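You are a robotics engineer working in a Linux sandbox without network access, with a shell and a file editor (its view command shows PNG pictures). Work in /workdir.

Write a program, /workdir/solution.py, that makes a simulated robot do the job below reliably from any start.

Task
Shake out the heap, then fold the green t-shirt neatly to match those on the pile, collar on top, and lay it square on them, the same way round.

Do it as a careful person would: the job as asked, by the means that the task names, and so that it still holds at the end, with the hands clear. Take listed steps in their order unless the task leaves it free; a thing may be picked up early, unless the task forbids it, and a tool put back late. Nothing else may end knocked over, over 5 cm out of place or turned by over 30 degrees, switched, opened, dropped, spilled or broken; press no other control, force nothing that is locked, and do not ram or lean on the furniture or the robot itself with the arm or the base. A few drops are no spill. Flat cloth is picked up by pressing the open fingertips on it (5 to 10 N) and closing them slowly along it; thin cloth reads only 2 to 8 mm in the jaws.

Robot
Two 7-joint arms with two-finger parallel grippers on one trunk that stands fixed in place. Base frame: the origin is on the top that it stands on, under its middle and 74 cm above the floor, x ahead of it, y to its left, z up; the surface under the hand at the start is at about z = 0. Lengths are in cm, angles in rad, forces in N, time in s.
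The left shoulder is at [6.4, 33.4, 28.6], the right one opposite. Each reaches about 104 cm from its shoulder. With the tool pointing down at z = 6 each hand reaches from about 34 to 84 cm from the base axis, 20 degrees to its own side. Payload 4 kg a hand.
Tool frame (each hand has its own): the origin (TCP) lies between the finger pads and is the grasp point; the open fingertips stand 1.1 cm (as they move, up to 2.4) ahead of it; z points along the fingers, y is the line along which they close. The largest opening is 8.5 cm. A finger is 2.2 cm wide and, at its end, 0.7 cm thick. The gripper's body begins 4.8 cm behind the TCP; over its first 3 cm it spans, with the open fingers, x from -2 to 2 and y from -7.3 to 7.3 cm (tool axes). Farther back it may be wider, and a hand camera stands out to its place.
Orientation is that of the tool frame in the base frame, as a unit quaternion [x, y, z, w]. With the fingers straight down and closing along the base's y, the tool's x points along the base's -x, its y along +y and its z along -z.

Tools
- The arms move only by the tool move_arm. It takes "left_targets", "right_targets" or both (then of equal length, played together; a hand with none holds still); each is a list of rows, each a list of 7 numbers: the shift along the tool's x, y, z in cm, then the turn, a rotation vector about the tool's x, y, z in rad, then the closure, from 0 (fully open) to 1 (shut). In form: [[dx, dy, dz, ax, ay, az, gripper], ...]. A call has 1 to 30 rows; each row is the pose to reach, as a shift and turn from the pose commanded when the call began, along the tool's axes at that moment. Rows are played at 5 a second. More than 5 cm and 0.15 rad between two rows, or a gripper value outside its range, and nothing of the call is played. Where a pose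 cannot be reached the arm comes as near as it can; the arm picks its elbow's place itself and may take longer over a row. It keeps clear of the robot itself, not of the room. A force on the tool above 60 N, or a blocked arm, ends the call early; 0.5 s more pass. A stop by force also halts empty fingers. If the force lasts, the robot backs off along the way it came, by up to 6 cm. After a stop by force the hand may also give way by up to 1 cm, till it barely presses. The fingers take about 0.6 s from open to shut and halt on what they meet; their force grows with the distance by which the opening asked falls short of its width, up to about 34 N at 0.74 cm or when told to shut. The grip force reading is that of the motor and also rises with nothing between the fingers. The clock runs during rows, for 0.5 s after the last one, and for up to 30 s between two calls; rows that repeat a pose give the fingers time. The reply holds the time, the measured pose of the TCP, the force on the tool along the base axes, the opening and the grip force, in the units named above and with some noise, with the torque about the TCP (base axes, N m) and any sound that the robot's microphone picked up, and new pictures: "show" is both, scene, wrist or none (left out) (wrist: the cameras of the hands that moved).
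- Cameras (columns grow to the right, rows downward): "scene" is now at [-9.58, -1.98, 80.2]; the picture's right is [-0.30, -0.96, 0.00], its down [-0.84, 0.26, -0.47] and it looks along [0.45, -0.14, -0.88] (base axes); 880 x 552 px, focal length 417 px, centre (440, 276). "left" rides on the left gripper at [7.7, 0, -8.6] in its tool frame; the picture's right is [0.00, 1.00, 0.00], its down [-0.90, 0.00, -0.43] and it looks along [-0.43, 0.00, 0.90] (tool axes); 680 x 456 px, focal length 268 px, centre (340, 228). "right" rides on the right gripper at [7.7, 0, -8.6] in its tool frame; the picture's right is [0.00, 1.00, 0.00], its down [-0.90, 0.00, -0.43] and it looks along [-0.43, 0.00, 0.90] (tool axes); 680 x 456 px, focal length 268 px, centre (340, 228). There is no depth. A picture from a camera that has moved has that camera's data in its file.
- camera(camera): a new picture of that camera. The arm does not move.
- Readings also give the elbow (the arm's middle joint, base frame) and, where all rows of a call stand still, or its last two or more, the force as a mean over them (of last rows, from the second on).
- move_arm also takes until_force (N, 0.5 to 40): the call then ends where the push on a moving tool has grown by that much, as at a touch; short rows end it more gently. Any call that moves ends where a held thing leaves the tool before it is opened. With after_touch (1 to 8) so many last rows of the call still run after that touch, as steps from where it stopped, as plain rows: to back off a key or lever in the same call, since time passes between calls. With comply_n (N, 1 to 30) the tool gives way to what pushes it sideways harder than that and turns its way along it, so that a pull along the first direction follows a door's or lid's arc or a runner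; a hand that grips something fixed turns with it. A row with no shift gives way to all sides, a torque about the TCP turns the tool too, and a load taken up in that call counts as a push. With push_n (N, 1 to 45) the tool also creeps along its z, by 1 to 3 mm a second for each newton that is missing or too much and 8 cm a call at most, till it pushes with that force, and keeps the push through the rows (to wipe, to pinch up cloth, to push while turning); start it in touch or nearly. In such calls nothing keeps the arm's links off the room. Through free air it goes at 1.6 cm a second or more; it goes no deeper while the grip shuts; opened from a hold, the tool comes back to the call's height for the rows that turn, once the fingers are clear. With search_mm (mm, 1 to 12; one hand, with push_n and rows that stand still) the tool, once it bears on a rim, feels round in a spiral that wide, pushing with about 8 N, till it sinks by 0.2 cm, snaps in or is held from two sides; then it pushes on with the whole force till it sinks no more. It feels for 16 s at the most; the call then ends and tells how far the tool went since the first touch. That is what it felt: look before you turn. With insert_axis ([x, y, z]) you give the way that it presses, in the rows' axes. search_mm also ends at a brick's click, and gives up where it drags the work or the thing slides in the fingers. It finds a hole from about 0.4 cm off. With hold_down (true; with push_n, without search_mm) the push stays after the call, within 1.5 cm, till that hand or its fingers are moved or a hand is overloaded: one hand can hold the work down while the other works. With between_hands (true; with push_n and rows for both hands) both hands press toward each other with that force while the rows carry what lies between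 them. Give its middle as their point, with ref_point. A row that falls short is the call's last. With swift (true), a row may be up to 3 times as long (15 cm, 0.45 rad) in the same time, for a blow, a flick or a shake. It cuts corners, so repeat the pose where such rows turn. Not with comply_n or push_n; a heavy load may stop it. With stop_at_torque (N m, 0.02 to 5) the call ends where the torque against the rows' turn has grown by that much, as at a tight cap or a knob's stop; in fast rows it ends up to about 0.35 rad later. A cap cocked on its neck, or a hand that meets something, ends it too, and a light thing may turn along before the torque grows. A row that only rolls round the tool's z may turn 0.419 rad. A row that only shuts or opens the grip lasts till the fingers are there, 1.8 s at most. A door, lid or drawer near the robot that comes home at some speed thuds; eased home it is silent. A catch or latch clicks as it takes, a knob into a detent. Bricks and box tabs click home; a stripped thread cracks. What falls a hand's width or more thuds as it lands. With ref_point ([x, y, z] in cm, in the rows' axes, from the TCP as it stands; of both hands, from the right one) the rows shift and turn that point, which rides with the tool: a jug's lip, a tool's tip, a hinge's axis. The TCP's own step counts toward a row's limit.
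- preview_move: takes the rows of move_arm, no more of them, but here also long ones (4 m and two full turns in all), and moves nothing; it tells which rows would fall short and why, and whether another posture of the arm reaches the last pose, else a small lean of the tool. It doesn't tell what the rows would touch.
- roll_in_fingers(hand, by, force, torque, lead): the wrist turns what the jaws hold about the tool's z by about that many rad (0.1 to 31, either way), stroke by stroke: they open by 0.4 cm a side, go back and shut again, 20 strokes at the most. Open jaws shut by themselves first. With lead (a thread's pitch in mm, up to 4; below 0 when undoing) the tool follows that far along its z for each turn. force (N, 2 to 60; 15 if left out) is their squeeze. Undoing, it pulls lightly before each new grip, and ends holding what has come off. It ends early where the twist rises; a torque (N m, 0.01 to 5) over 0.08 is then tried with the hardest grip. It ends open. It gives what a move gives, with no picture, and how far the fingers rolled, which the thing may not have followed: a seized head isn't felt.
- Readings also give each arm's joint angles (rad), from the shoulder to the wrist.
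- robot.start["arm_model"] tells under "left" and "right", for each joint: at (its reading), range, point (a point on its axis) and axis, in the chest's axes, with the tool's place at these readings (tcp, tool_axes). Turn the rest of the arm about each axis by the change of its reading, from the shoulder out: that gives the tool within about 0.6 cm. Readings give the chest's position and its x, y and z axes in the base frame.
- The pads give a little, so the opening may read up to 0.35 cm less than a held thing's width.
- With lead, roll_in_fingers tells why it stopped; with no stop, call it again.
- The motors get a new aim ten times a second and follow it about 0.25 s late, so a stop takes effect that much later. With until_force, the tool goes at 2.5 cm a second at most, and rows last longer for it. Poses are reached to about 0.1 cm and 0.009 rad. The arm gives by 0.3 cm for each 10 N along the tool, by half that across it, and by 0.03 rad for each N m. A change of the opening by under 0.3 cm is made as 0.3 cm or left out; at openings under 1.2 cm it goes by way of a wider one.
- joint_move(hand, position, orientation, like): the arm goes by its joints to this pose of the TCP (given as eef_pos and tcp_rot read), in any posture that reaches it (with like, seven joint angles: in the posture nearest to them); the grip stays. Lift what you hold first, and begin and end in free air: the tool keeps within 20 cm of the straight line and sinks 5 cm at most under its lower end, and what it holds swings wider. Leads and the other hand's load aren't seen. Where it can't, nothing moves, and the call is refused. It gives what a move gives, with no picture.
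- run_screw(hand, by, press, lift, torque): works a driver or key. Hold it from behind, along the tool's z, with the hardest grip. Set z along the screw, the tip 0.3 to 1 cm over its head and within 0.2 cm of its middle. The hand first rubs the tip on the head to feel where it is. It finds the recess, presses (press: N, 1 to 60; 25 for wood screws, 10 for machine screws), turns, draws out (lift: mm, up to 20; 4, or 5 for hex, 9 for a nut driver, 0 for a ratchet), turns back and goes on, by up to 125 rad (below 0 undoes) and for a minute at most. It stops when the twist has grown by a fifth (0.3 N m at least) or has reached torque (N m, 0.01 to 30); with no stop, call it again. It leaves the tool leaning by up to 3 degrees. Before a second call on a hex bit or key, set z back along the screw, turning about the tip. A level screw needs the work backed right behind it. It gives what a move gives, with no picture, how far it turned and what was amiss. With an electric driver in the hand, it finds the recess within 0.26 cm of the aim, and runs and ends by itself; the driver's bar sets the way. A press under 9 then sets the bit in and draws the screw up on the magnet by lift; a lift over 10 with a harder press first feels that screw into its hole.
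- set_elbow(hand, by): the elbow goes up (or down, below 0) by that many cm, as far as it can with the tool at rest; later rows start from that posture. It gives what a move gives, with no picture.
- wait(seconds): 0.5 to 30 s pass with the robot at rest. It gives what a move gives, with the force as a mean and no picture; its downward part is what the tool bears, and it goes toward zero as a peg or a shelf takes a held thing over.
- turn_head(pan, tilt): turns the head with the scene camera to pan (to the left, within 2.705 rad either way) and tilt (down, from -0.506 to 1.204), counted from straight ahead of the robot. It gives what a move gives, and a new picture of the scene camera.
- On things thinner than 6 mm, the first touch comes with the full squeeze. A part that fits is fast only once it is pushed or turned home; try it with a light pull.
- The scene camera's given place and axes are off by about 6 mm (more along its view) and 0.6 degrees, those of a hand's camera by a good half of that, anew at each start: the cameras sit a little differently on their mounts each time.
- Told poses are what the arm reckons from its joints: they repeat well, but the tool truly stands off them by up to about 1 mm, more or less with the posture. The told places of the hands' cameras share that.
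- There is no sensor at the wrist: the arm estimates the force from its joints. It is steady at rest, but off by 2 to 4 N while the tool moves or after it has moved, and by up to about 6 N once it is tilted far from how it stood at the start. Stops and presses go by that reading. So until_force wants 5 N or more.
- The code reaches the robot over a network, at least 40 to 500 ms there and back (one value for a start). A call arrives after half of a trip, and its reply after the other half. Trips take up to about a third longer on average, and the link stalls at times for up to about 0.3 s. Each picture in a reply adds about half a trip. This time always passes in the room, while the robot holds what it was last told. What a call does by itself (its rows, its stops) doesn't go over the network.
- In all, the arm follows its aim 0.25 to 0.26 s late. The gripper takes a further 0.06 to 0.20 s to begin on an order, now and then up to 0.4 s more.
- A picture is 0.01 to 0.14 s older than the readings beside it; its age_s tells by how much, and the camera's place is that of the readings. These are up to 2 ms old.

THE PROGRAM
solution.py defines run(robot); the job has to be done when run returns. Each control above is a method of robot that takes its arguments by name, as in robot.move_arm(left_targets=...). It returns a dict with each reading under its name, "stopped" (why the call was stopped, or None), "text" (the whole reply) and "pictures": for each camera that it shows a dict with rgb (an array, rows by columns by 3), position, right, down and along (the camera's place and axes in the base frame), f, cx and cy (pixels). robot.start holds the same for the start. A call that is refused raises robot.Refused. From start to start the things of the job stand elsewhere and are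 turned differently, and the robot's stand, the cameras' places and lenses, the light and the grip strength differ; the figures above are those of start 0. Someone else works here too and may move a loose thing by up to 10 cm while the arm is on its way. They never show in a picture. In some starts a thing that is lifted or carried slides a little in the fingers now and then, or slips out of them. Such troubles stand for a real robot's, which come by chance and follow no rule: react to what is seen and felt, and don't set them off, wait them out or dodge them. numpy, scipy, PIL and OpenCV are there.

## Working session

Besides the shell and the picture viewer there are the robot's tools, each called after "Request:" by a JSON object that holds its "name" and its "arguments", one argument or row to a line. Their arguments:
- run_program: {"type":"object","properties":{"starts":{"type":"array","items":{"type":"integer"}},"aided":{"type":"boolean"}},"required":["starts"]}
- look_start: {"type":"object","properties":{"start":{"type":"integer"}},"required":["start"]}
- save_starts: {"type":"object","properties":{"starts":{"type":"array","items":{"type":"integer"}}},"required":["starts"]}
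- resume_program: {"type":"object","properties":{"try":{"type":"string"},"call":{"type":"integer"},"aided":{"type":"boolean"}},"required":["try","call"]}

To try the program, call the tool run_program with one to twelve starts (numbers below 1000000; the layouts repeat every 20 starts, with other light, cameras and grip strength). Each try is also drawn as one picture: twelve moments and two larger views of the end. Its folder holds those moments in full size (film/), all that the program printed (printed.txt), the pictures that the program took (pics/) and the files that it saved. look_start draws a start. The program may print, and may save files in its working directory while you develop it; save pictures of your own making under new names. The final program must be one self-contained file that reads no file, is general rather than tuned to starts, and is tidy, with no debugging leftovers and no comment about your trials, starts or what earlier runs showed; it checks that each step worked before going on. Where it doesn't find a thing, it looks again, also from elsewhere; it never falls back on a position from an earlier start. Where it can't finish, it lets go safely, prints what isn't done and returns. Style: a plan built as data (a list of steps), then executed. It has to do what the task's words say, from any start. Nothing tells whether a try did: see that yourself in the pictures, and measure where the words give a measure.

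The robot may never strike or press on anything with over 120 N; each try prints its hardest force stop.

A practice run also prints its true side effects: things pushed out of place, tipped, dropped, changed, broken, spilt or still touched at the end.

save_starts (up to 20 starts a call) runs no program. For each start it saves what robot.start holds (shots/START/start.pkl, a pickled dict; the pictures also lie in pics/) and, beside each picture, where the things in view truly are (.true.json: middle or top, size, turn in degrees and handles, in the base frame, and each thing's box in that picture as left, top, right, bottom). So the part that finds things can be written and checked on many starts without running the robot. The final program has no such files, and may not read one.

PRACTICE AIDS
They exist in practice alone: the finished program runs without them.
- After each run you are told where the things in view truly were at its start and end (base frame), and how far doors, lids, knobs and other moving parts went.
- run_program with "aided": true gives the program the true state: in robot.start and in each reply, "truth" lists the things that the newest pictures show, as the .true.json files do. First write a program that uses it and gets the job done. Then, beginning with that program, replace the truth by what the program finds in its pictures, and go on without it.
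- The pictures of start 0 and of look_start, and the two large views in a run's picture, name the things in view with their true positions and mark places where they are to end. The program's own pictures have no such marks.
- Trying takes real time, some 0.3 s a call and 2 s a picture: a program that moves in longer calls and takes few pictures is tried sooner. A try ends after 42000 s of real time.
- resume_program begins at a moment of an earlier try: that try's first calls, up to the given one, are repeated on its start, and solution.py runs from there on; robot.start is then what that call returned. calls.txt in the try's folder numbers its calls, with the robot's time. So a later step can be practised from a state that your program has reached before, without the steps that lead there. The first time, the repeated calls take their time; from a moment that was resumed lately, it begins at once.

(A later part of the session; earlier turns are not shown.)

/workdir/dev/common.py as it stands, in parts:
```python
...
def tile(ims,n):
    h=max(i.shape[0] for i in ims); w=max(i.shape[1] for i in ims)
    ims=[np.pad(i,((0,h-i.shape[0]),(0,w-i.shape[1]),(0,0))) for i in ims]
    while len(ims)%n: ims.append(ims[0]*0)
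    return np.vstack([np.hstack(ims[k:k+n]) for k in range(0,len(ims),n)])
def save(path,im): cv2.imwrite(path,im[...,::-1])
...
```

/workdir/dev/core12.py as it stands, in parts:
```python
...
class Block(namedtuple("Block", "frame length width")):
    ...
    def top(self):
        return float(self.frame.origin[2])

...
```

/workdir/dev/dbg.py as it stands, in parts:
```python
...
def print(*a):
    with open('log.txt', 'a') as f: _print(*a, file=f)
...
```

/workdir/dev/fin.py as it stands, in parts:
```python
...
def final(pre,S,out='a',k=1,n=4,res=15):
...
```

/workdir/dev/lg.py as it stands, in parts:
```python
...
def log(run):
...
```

View /workdir/runs/012_start11/film.png

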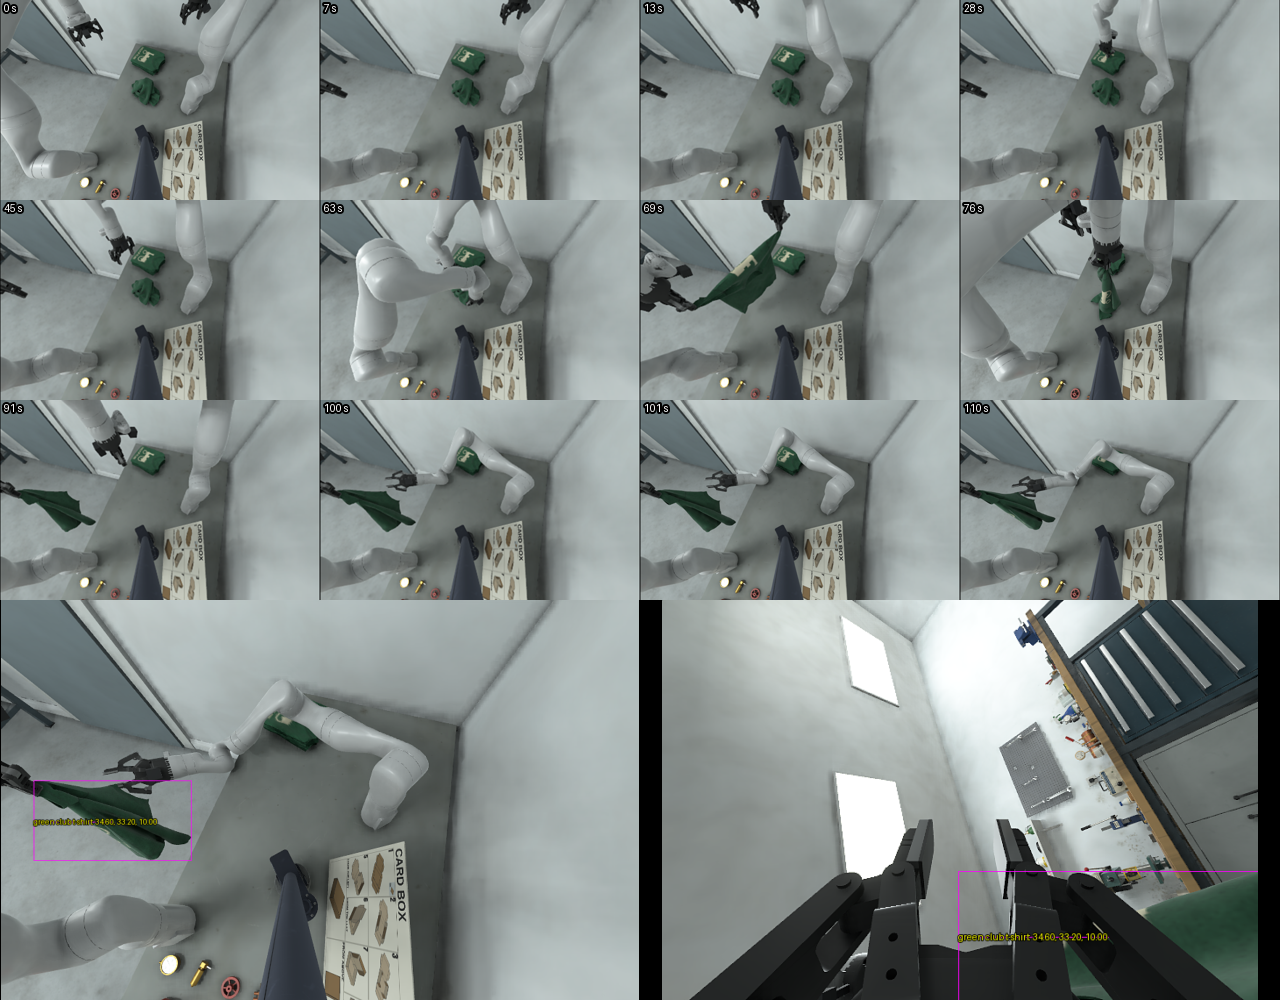

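```bash
cd /workdir/dev; python3 - <<'E'
from fin import *
S=[0,1,2,3,4,5,6,8]
final('012',S,k=0)
for s in range(12):
    L=log(f'012_start{s}')
    print(s,'w',[(e['tag'][:6],e['l']['w'],e['r']['w']) for e in L if e['tag'].endswith('pinch') and 'l' in e and 'r' in e and e['l']['w']<2],'open',max(e.get('open',0) for e in L))
    print('   z',[(e['tag'][:7],e['c'][2]) for e in L if 'c' in e and e['name']=='camera' and e['tag'].startswith(('inspect','side'))])
    print('   pat',[(e['r']['F'][2],e['r']['p'][2]) for e in L if e['tag']=='pat' and 'r' in e and e['r']['p'][2]<10])
E
grep -B32 "Could not fold it in half: nothing" ../runs/012_start3/log.txt | grep -v "^    P" | cut -c1-200
```

```text
0 w [('shake_', 0.26, 0.29), ('spread', 0.45, 0.26), ('halve/', 0.35, 0.38), ('stack/', 0.7, 0.64), ('stack/', 0.77, 0.7)] open 0.82
   z [('inspect', np.float64(7.5)), ('side', np.float64(7.5))]
   pat [(np.float64(12.3), np.float64(9.3)), (np.float64(14.1), np.float64(9.3))]
1 w [('shake_', 0.23, 0.29), ('spread', 0.32, 0.29), ('halve/', 0.32, 0.29), ('stack/', 0.52, 0.52), ('stack/', 0.64, 0.81)] open 0.81
   z [('inspect', np.float64(7.6)), ('side', np.float64(7.6)), ('inspect', np.float64(7.5)), ('side', np.float64(7.5))]
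   pat [(np.float64(11.5), np.float64(9.28)), (np.float64(12.9), np.float64(9.27)), (np.float64(11.0), np.float64(9.16))]
2 w [('shake_', 0.29, 0.29), ('spread', 0.43, 0.36), ('halve/', 0.41, 0.31), ('stack/', 0.48, 0.65), ('stack/', 0.72, 0.77)] open 0.83
   z [('inspect', np.float64(7.8)), ('side', np.float64(7.8))]
   pat [(np.float64(15.3), np.float64(9.53))]
3 w [('shake_', 0.0, 0.31), ('shake_', 0.44, 0.48), ('spread', 0.37, 0.37), ('halve/', 0.41, 0.44), ('shake_', 0.51, 0.44), ('spread', 0.41, 0.31), ('halve/', 0.41, 0.41), ('stack/', 0.61, 0.75), ('stack/', 0.75, 0.82)] open 0.82
   z [('inspect', np.float64(7.4)), ('side', np.float64(7.4)), ('inspect', np.float64(7.3)), ('side', np.float64(7.3))]
   pat [(np.float64(5.4), np.float64(9.24)), (np.float64(7.1), np.float64(9.28)), (np.float64(6.4), np.float64(9.2))]
4 w [('shake_', 0.36, 0.39), ('spread', 0.36, 0.36), ('halve/', 0.36, 0.36), ('stack/', 0.65, 0.44), ('stack/', 0.75, 0.68)] open 0.56
   z [('inspect', np.float64(7.6))]
   pat []
5 w [('shake_', 0.27, 0.36), ('spread', 0.36, 0.0), ('spread', 0.4, 0.32), ('halve/', 0.32, 0.32), ('stack/', 0.63, 0.71)] open 0.77
   z [('inspect', np.float64(7.5)), ('side', np.float64(7.5)), ('inspect', np.float64(7.4)), ('side', np.float64(7.4))]
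   pat [(np.float64(13.9), np.float64(9.35)), (np.float64(13.0), np.float64(9.33)), (np.float64(12.2), np.float64(9.17))]
6 w [('shake_', 0.32, 0.27), ('spread', 0.27, 0.27), ('halve/', 0.0, 0.41), ('halve/', 0.32, 0.41), ('stack/', 0.53, 0.83)] open 0.83
   z [('inspect', np.float64(7.6)), ('side', np.float64(7.6)), ('inspect', np.float64(7.5)), ('side', np.float64(7.5))]
   pat [(np.float64(14.7), np.float64(9.45)), (np.float64(10.0), np.float64(9.37)), (np.float64(9.7), np.float64(9.15))]
7 w [('shake_', 0.28, 0.24), ('spread', 0.2, 0.28), ('halve/', 0.32, 0.32), ('stack/', 0.68, 0.0), ('stack/', 0.8, 0.0), ('shake_', 0.2, 0.32), ('spread', 0.36, 0.28), ('shake_', 0.36, 0.4), ('spread', 0.32, 0.28)] open 0.83
   z []
   pat []
8 w [('shake_', 0.33, 0.28), ('spread', 0.45, 0.35), ('halve/', 0.4, 0.28), ('stack/', 0.55, 0.55), ('stack/', 0.68, 0.85)] open 0.57
   z [('inspect', np.float64(7.5))]
   pat []
9 w [('shake_', 0.25, 0.32), ('spread', 0.43, 0.4), ('halve/', 0.43, 0.36), ('stack/', 0.65, 0.68), ('shake_', 0.61, 0.47), ('shake_', 0.29, 0.76), ('shake_', 0.61, 0.47)] open 0.81
   z []
   pat []
10 w [('shake_', 0.23, 0.29), ('spread', 0.33, 0.36), ('halve/', 0.33, 0.33), ('shake_', 0.44, 0.4), ('shake_', 0.6, 0.29), ('shake_', 0.16, 0.33)] open 0.8
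   z []
   pat []
11 w [('shake_', 0.44, 0.32)] open 0.2
   z []
   pat []
    l p=[33.97, 34.03, 38.42] F=[-0.1, 0.0, 0.5] w=3.57 g=0.1 q=[0.04, -0.08, 0.07, 1.69, 0.0, 1.54, 0.73]
    T [31.8, 0.7, -0.6] [[50.8, -13.0, 0.1], [43.4, 6.8, -17.0], [25.2, 16.5, 0.9], [25.6, -18.7, 0.1]] [13.0, 1.3, 0.2] 0.73
#50 halve/see_shirt/look/look_down/travel joint_move rows=0 t=147.0 real=1904   
    r p=[19.99, -2.98, 38.46] F=[-1.5, 0.3, -1.5] w=3.47 g=0.0 q=[1.11, -0.03, -0.09, 1.65, 0.08, 1.42, -0.69]
    T [31.8, 0.7, -0.6] [[50.8, -13.0, 0.1], [43.4, 6.8, -17.0], [25.2, 16.5, 0.9], [25.6, -18.7, 0.1]] [13.0, 1.3, 0.2] 0.73
#51 halve/see_shirt/look/look_down camera rows= t=None real=1905 PIC 
    T [31.8, 0.7, -0.6] [[50.8, -13.0, 0.1], [43.4, 6.8, -17.0], [25.2, 16.5, 0.9], [25.6, -18.7, 0.1]] [13.0, 1.3, 0.2] 0.73
shoulders Frame(origin=array([20.74,  0.58,  0.4 ]), angle=1.5) [array([-9.2,  6. ]), array([-8.8, -4.6]), array([-5.4, 13.5]), array([ -4.8, -12.3])]
#52 halve/pinch/travel joint_move rows=0 t=153.7 real=1922   
    r p=[18.56, -11.0, 23.41] F=[-2.4, 1.9, -0.3] w=3.47 g=0.1 q=[0.96, -0.01, -0.11, 2.13, 0.02, 1.05, -2.62]
    T [31.8, 0.7, -0.6] [[50.8, -13.0, 0.1], [43.4, 6.8, -17.0], [25.2, 16.5, 0.9], [25.6, -18.7, 0.1]] [13.0, 1.3, 0.2] 0.73
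#53 halve/pinch/travel joint_move rows=0 t=157.4 real=1932   
    l p=[17.42, 11.13, 23.38] F=[0.1, 0.8, -0.8] w=3.57 g=0.0 q=[1.05, 0.04, -0.1, 2.09, 0.06, 1.13, 0.36]
    T [31.8, 0.7, -0.6] [[50.8, -13.0, 0.1], [43.4, 6.8, -17.0], [25.2, 16.5, 0.9], [25.6, -18.7, 0.1]] [13.0, 1.3, 0.2] 0.73
#54 halve/pinch move_arm rows=2 t=159.0 real=1936   
    l p=[17.36, 12.22, 15.41] F=[-0.1, -0.4, -0.5] w=3.23 g=0.0 q=[1.1, 0.16, -0.03, 2.28, 0.07, 0.81, 0.38] 
    r p=[18.48, -11.22, 15.41] F=[-2.4, 2.4, 0.5] w=3.16 g=0.0 q=[1.04, 0.14, -0.02, 2.3, 0.03, 0.74, -2.64]
    T [31.8, 0.7, -0.6] [[50.8, -13.0, 0.1], [43.4, 6.8, -17.0], [25.2, 16.5, 0.9], [25.6, -18.7, 0.1]] [13.0, 1.3, 0.2] 0.73
#55 halve/pinch move_arm rows=10 t=167.6 real=2326 PIC  
    l p=[17.26, 13.68, 5.53] F=[0.0, 0.0, 0.1] w=0.41 g=7.8 q=[1.11, 0.44, 0.0, 2.45, 0.14, 0.37, 0.3] 
    r p=[18.59, -11.7, 5.55] F=[-1.1, 2.8, 0.2] w=0.44 g=5.9 q=[1.06, 0.43, 0.01, 2.46, 0.04, 0.28, -2.63]
    T [31.2, 1.0, -0.2] [[50.2, -12.7, 0.2], [42.7, 7.2, -16.6], [24.2, 17.1, 0.8], [25.2, -18.7, 0.1]] [14.5, 1.3, 0.5] 0.7
#56 halve move_arm rows=13 t=171.0 real=2421   
    l p=[16.21, 14.56, 44.34] F=[-1.4, -0.5, -0.6] w=0.41 g=7.1 q=[0.8, -0.24, -0.17, 1.62, -0.04, 1.76, 0.16] 
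    r p=[26.94, -8.12, 44.27] F=[-2.7, 2.6, 0.3] w=0.44 g=5.6 q=[0.87, 0.04, -0.0, 1.39, 0.0, 1.72, -2.0]
    T [21.7, 3.6, 27.0] [[32.6, -5.1, 5.2], [20.5, 17.0, 5.5], [12.7, 17.8, 34.3], [30.1, -13.2, 34.1]] [18.8, 2.3, 38.0] 0.16
#57 halve/stretch move_arm rows=7 t=173.1 real=2470  stopped in row 7 (left hand): the force on the tool changed by as much as was asked; the commanded pose now lies on the row's line, as far along as
    l p=[15.15, 16.72, 44.39] F=[-1.0, 0.3, -1.6] w=0.41 g=7.4 q=[0.79, -0.3, -0.15, 1.65, -0.05, 1.78, 0.18] 
    r p=[27.8, -10.47, 44.36] F=[-0.8, 1.4, -2.0] w=0.0 g=16.6 q=[0.82, 0.0, 0.03, 1.42, -0.0, 1.72, -1.92]
    T [13.9, 19.6, 20.6] [[11.6, 18.3, 0.2], [16.9, 25.4, 6.6], [12.8, 21.5, 33.8], [8.2, 17.3, 7.0]] [9.8, 18.1, 33.1] 0.1
Could not fold it in half: nothing is in the right hand.
```

View /workdir/pics/a.png

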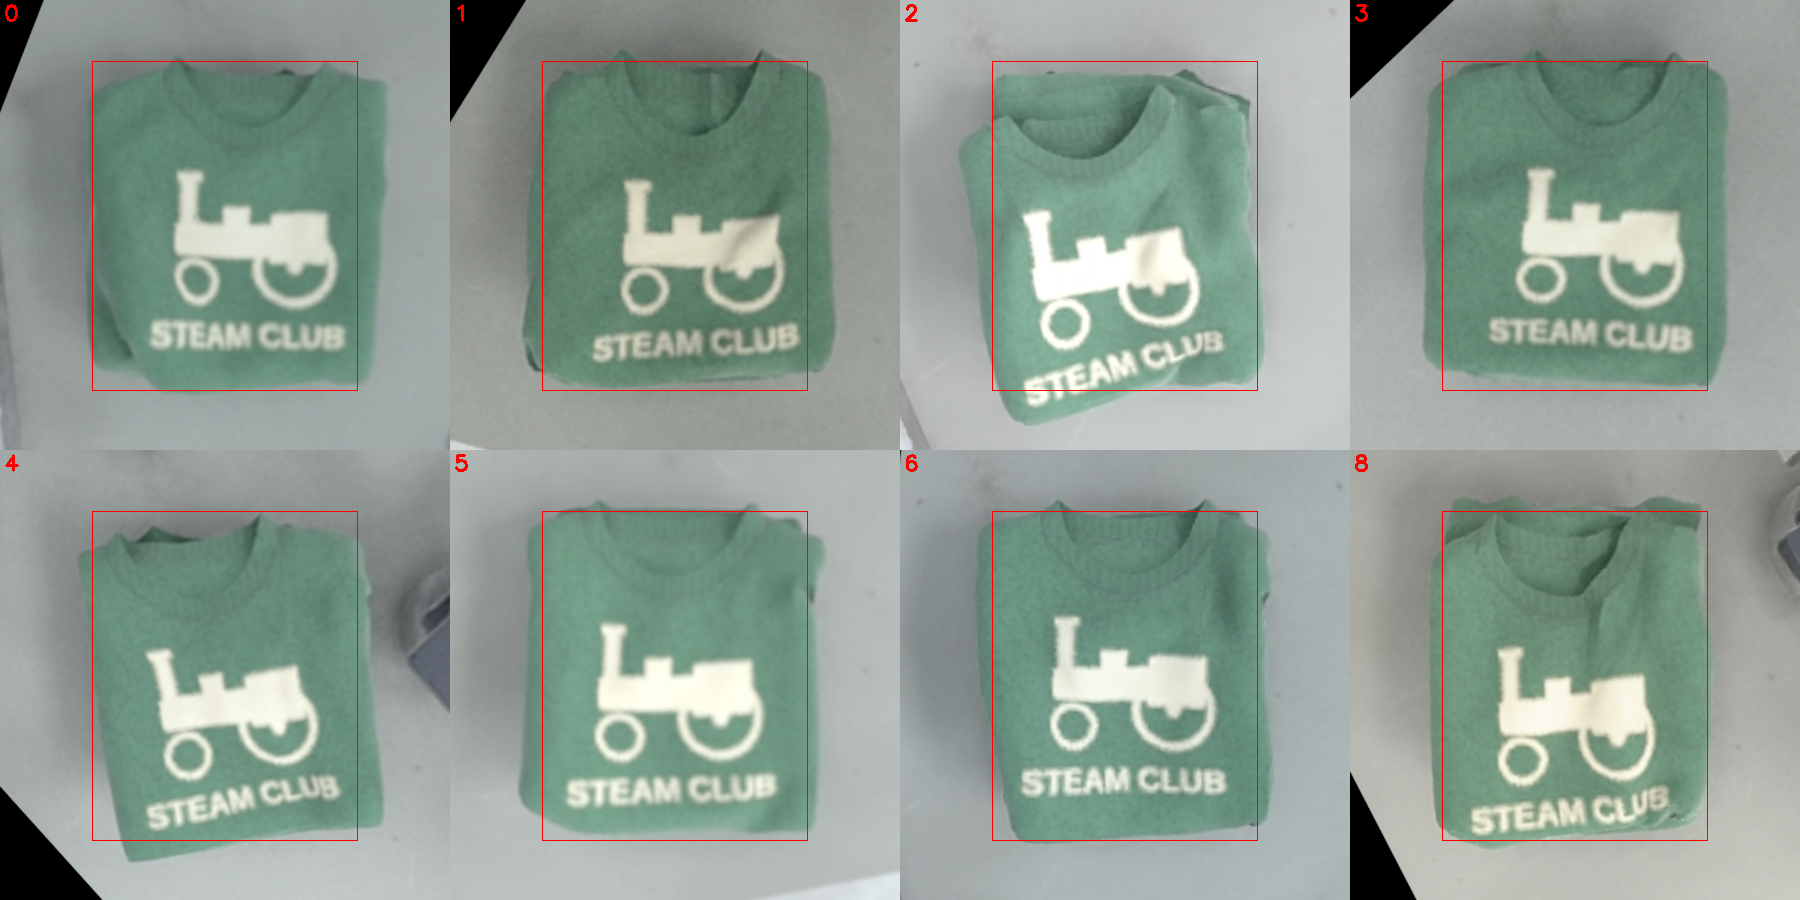

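```bash
cd /workdir/dev; grep -c REFUSED ../runs/009_start*/log.txt ../runs/011_start*/log.txt ../runs/012_start*/log.txt | grep -v ":0"; grep -B12 -A3 "arm was blocked" ../runs/012_start10/log.txt | grep -v "^    [PT]" | cut -c1-260 | head -20; python3 - <<'E'
from fin import *
ims=[]
for s,tags in ((7,[('^shake_out/look',1),('^spread/look',1),('^halve/see',1),('^shake_out/look',2),('^spread/look',2)]),(3,[('^halve/see',1),('^shake_out/look',2),('^spread/look',1)]),(9,[('^shake_out/look',1)]),(10,[('^shake_out/look',1)])):
    for t,k in tags: ims.append(top(get(f'012_start{s}',t,k),(25,0),25,30,6,label=f'{s} {t}'))
save('/workdir/pics/a.png',tile(ims,5))
E
grep -n "" ../runs/011_start54/calls.txt | sed -n '55,68p' | cut -c1-150
```

```text
../runs/011_start44/log.txt:1
../runs/011_start48/log.txt:1
../runs/012_start11/log.txt:4
../runs/012_start4/log.txt:1
../runs/012_start6/log.txt:1
../runs/012_start8/log.txt:2
#60 shake_out/pinch move_arm rows=2 t=210.9 real=3000   
    l p=[18.79, 15.19, 15.11] F=[-0.3, 0.1, 0.4] w=3.2 g=0.0 q=[1.12, 0.21, 0.02, 2.26, 0.14, 0.9, 0.39] 
    r p=[16.92, -2.12, 15.01] F=[0.0, 0.1, -2.5] w=3.24 g=0.1 q=[1.08, 0.16, -0.02, 2.35, -0.33, 0.41, -2.35]
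#61 shake_out/pinch move_arm rows=10 t=224.6 real=3648 PIC  
    l p=[18.84, 18.22, 5.43] F=[-1.1, 0.4, -1.2] w=0.44 g=37.5 q=[1.09, 0.46, 0.05, 2.46, 0.24, 0.44, 0.32] 
    r p=[16.72, 1.58, 5.58] F=[1.7, 1.4, -4.5] w=0.4 g=38.3 q=[0.98, 0.51, -0.24, 2.38, -0.54, 0.0, -2.18]
G1 {'left': Pose(tip=array([18.84, 18.87,  0.17]), yaw=-90.80386029505796, lean=array([ 0.2, 14. ,  0. ])), 'right': Pose(tip=array([16.71,  2.18,  0.2 ]), yaw=-87.82053402021845, lean=array([-0.61, 15.99, -0.  ]))}
#62 shake_out move_arm rows=11 t=228.6 real=3806  stopped in row 11 (right hand): the arm was blocked; the commanded pose is now the measured one 
    l p=[24.46, 16.13, 40.64] F=[4.8, -13.7, -0.3] w=0.4 g=37.7 q=[0.99, -0.26, 0.2, 1.76, 0.03, 1.51, 0.35] 
    r p=[37.05, -11.84, 40.35] F=[-5.8, 12.9, -3.2] w=0.36 g=37.8 q=[0.77, 0.13, 0.39, 1.43, -0.23, 1.6, -1.49]
    ! stops so far: 1
Could not shake out the heap: stopped in row 11 (right hand): the arm was blocked; the commanded pose is now the measured one.
#63 let_go move_arm rows=22 t=238.9 real=4146   
    l p=[18.37, 14.88, 19.8] F=[-1.2, -0.3, -0.8] w=3.52 g=0.0 q=[0.98, 0.13, -0.16, 2.16, 0.14, 1.1, 0.37] 
    r p=[17.61, -4.17, 19.59] F=[-0.3, 1.5, -1.0] w=3.56 g=0.1 q=[0.94, 0.02, -0.12, 2.3, -0.23, 0.61, -2.42]
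55:55 173.9 s joint_move
56:56 174.1 s camera
57:57 176.6 s joint_move
58:58 181.8 s joint_move
59:59 182.9 s move_arm
60:60 191.0 s move_arm
61:61 197.9 s move_arm
62:62 205.4 s move_arm
63:63 210.3 s move_arm
64:64 213.2 s move_arm
65:65 216.6 s move_arm
66:66 219.1 s move_arm
67:67 220.5 s move_arm
68:68 229.6 s joint_move
```

View /workdir/pics/a.png

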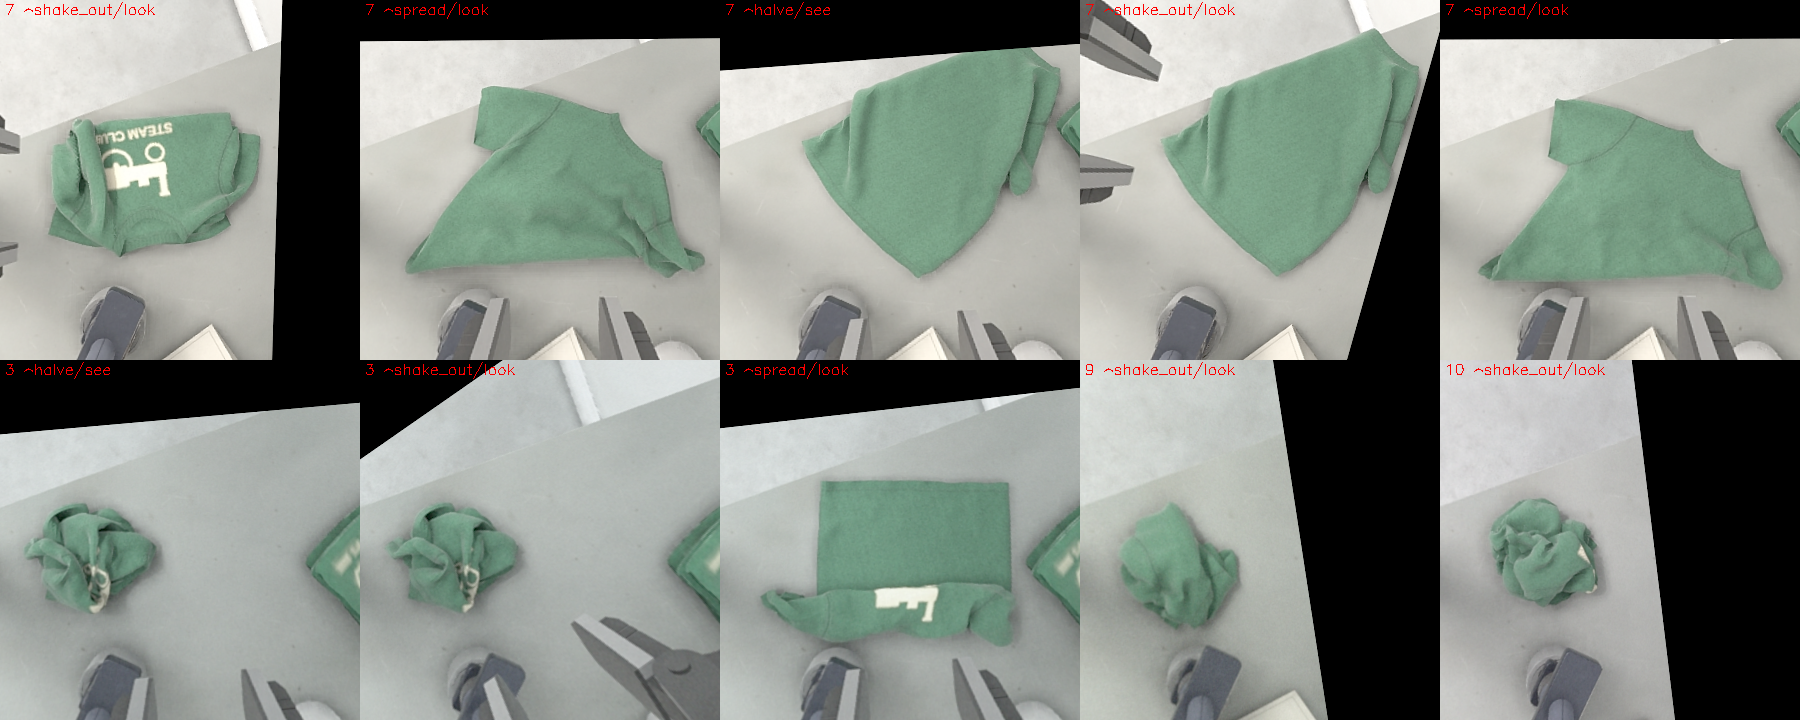

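```bash
cd /workdir/dev; for r in 011_start44 011_start48 012_start4 012_start6 012_start8; do echo == $r; grep -v "^    [PT]" ../runs/$r/log.txt | grep -B4 -A5 REFUSED | cut -c1-190; done; grep -n "stack/pinch move_arm rows=10" ../runs/011_start54/log.txt ../runs/011_start48/log.txt ../runs/012_start4/log.txt; sed -n '58,66p' ../runs/011_start48/calls.txt;  sed -n '58,66p' ../runs/012_start4/calls.txt
```

```text
== 011_start44
    r p=[16.1, 22.81, 9.41] F=[-1.9, 0.8, 1.3] w=0.35 g=22.7 q=[1.38, 0.81, -0.02, 1.34, 0.02, 1.0, -1.59]
#42 spread/release move_arm rows=7 t=124.3 real=1888 PIC  
    l p=[-12.25, 28.37, 24.42] F=[0.3, -1.4, -0.7] w=3.56 g=0.0 q=[2.31, -0.25, -0.43, 2.26, -0.12, 1.11, 0.65] 
    r p=[16.06, 22.84, 24.41] F=[0.4, 1.2, 0.3] w=3.48 g=0.0 q=[1.38, 0.66, -0.02, 1.12, 0.01, 1.36, -1.59]
#43 halve/see_shirt/look/travel joint_move REFUSED it found no way there; nothing moved
#44 halve/see_shirt/look/travel move_arm rows=4 t=125.9 real=1928   
    l p=[-20.09, 24.93, 38.41] F=[1.1, -0.9, 0.0] w=3.56 g=0.0 q=[2.26, -0.09, -0.5, 1.69, -0.04, 1.54, 0.55]
#45 halve/see_shirt/look/look_down/travel joint_move rows=0 t=130.4 real=2051   
    r p=[-0.24, 13.83, 38.45] F=[1.7, 1.0, 0.3] w=3.48 g=0.0 q=[1.72, 0.29, -0.02, 1.27, 0.05, 1.46, -0.32]
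#46 halve/see_shirt/look/look_down camera rows= t=None real=2055 PIC 
== 011_start48
    r p=[15.83, 22.94, 9.44] F=[-1.4, 2.0, 1.5] w=0.35 g=18.9 q=[1.38, 0.81, -0.02, 1.34, 0.02, 1.0, -1.6]
#42 spread/release move_arm rows=7 t=118.3 real=1545 PIC  
    l p=[-12.03, 28.17, 24.45] F=[0.3, 1.1, -2.3] w=3.56 g=0.1 q=[2.45, -0.23, -0.31, 2.26, -0.09, 1.11, 0.61] 
    r p=[15.68, 22.94, 24.33] F=[0.6, 0.9, -0.9] w=3.48 g=0.0 q=[1.39, 0.66, -0.02, 1.11, 0.02, 1.36, -1.6]
#43 halve/see_shirt/look/travel joint_move REFUSED it found no way there; nothing moved
#44 halve/see_shirt/look/travel move_arm rows=4 t=119.9 real=1588   
    l p=[-20.05, 25.01, 38.42] F=[1.0, 1.3, -1.7] w=3.56 g=0.1 q=[2.41, -0.1, -0.38, 1.69, -0.03, 1.54, 0.53]
#45 halve/see_shirt/look/look_down/travel joint_move rows=0 t=125.1 real=1724   
    r p=[-0.24, 13.79, 38.47] F=[0.2, 0.4, -0.1] w=3.48 g=0.1 q=[1.71, 0.29, -0.02, 1.28, 0.04, 1.45, -0.32]
#46 halve/see_shirt/look/look_down camera rows= t=None real=1728 PIC 
== 012_start4
    r p=[15.21, 23.12, 9.42] F=[0.4, 1.0, 0.5] w=0.36 g=26.7 q=[1.4, 0.81, -0.02, 1.34, 0.01, 0.99, -1.61]
#42 spread/release move_arm rows=7 t=121.0 real=1805 PIC  
    l p=[-11.45, 28.17, 24.38] F=[-1.0, -0.5, -2.4] w=3.56 g=0.0 q=[1.27, -0.61, -0.86, 2.26, -0.46, 1.34, 1.42] 
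    r p=[15.01, 23.15, 24.36] F=[0.7, 0.1, -0.1] w=3.48 g=0.0 q=[1.41, 0.67, -0.01, 1.11, 0.02, 1.37, -1.61]
#43 halve/see_shirt/look/travel joint_move REFUSED it found no way there; nothing moved
#44 halve/see_shirt/look/travel move_arm rows=4 t=122.6 real=1843   
    l p=[-19.98, 24.97, 38.45] F=[-0.5, 1.3, -1.7] w=3.56 g=0.0 q=[1.07, -0.49, -1.06, 1.68, -0.42, 1.7, 1.18]
#45 halve/see_shirt/look/look_down/travel joint_move rows=0 t=127.2 real=1967   
    r p=[-0.17, 13.78, 38.49] F=[1.2, 0.5, -2.0] w=3.48 g=0.0 q=[1.7, 0.29, -0.03, 1.28, 0.04, 1.45, -0.32]
#46 halve/see_shirt/look/look_down camera rows= t=None real=1972 PIC 
== 012_start6
    r p=[23.11, -10.6, 38.44] F=[0.7, 0.4, 0.2] w=8.48 g=0.0 q=[0.6, 0.02, -0.39, 1.61, 0.08, 1.63, -2.57]
#18 shake_out/look/look_down camera rows= t=None real=113 PIC 
#19 shake_out/pinch/travel joint_move rows=0 t=52.7 real=134   
    r p=[37.11, -12.73, 23.17] F=[-1.2, 1.2, -0.1] w=8.48 g=0.0 q=[0.54, 0.33, -0.02, 1.73, -0.01, 1.23, -0.15]
#20 shake_out/pinch/travel joint_move REFUSED it found no way there; nothing moved
#21 shake_out/pinch/travel move_arm rows=14 t=58.2 real=149   
    l p=[10.11, -19.29, 23.42] F=[0.3, -0.2, 0.7] w=8.52 g=0.0 q=[1.32, 0.64, -0.45, 1.27, 0.4, 1.36, -2.08]
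#22 shake_out/pinch move_arm rows=2 t=60.3 real=155   
    l p=[11.1, -19.13, 15.27] F=[1.7, 0.1, 1.1] w=3.16 g=0.0 q=[1.3, 0.71, -0.44, 1.42, 0.45, 1.14, -2.12] 
    r p=[35.99, -13.29, 15.31] F=[-0.6, 1.7, -0.1] w=3.2 g=0.0 q=[0.53, 0.41, -0.03, 1.9, -0.02, 0.97, -0.13]
== 012_start8
#32 spread/look/look_down/travel joint_move rows=0 t=95.9 real=1072   
    r p=[1.97, 10.8, 38.51] F=[-1.3, 0.2, 0.4] w=3.48 g=0.2 q=[1.71, 0.21, 0.03, 1.38, 0.04, 1.43, -0.31]
#33 spread/look/look_down camera rows= t=None real=1073 PIC 
hem Frame(origin=array([ 3.82, 27.26,  0.4 ]), angle=82.3783199729536) 0.3233392726498049 Frame(origin=array([ 2.87, 21.33,  0.4 ]), angle=82.3783199729536) 32.60874403003001
#34 spread/pinch/travel joint_move REFUSED it found no way there; nothing moved
#35 spread/pinch/travel move_arm rows=12 t=99.4 real=1086   
    r p=[16.68, 21.45, 23.24] F=[-1.2, -1.1, -0.3] w=3.48 g=0.1 q=[1.56, 0.65, 0.35, 1.2, -0.22, 1.33, -1.36]
#36 spread/pinch/travel joint_move rows=0 t=101.2 real=1092   
    l p=[-16.26, 26.13, 22.87] F=[-1.1, -0.8, 2.2] w=3.52 g=0.0 q=[2.86, 0.12, -0.1, 2.05, 0.1, 1.23, 0.27]
#37 spread/pinch move_arm rows=2 t=102.7 real=1098   
--
    r p=[16.16, 22.85, 9.39] F=[-2.3, -0.2, 0.1] w=0.35 g=5.7 q=[1.56, 0.82, 0.31, 1.35, -0.27, 1.01, -1.39]
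#43 spread/release move_arm rows=7 t=125.0 real=1722 PIC  
    l p=[-12.43, 28.36, 24.4] F=[-0.5, 0.9, -0.7] w=3.55 g=0.1 q=[2.31, -0.23, -0.45, 2.24, -0.1, 1.11, 0.62] 
    r p=[16.04, 22.97, 24.34] F=[-0.1, 0.1, 1.1] w=3.48 g=0.2 q=[1.57, 0.68, 0.36, 1.11, -0.22, 1.39, -1.43]
#44 halve/see_shirt/look/travel joint_move REFUSED it found no way there; nothing moved
#45 halve/see_shirt/look/travel move_arm rows=4 t=126.9 real=1762   
    l p=[-20.05, 24.93, 38.36] F=[0.9, 1.0, 0.1] w=3.55 g=0.0 q=[2.26, -0.1, -0.5, 1.7, -0.05, 1.53, 0.56]
#46 halve/see_shirt/look/look_down/travel joint_move rows=0 t=131.7 real=1867   
    r p=[-0.2, 13.84, 38.43] F=[-0.3, 0.4, 1.0] w=3.48 g=0.2 q=[1.7, 0.29, -0.03, 1.28, 0.05, 1.45, -0.33]
#47 halve/see_shirt/look/look_down camera rows= t=None real=1873 PIC 
../runs/011_start54/log.txt:154:#60 stack/pinch move_arm rows=10 t=191.0 real=3118 PIC  
../runs/011_start48/log.txt:156:#62 stack/pinch move_arm rows=10 t=203.2 real=3737 PIC  
../runs/012_start4/log.txt:223:#62 stack/pinch move_arm rows=10 t=206.6 real=3785 PIC  
58 187.5 s joint_move
59 194.7 s joint_move
60 195.7 s move_arm
61 203.2 s move_arm
62 206.1 s move_arm
63 213.2 s move_arm
64 217.1 s move_arm
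65 219.7 s move_arm
66 222.9 s move_arm
58 190.2 s joint_move
59 197.7 s joint_move
60 198.8 s move_arm
61 206.6 s move_arm
62 213.6 s move_arm
63 217.0 s move_arm
64 221.8 s move_arm
65 225.3 s move_arm
66 229.3 s move_arm
```

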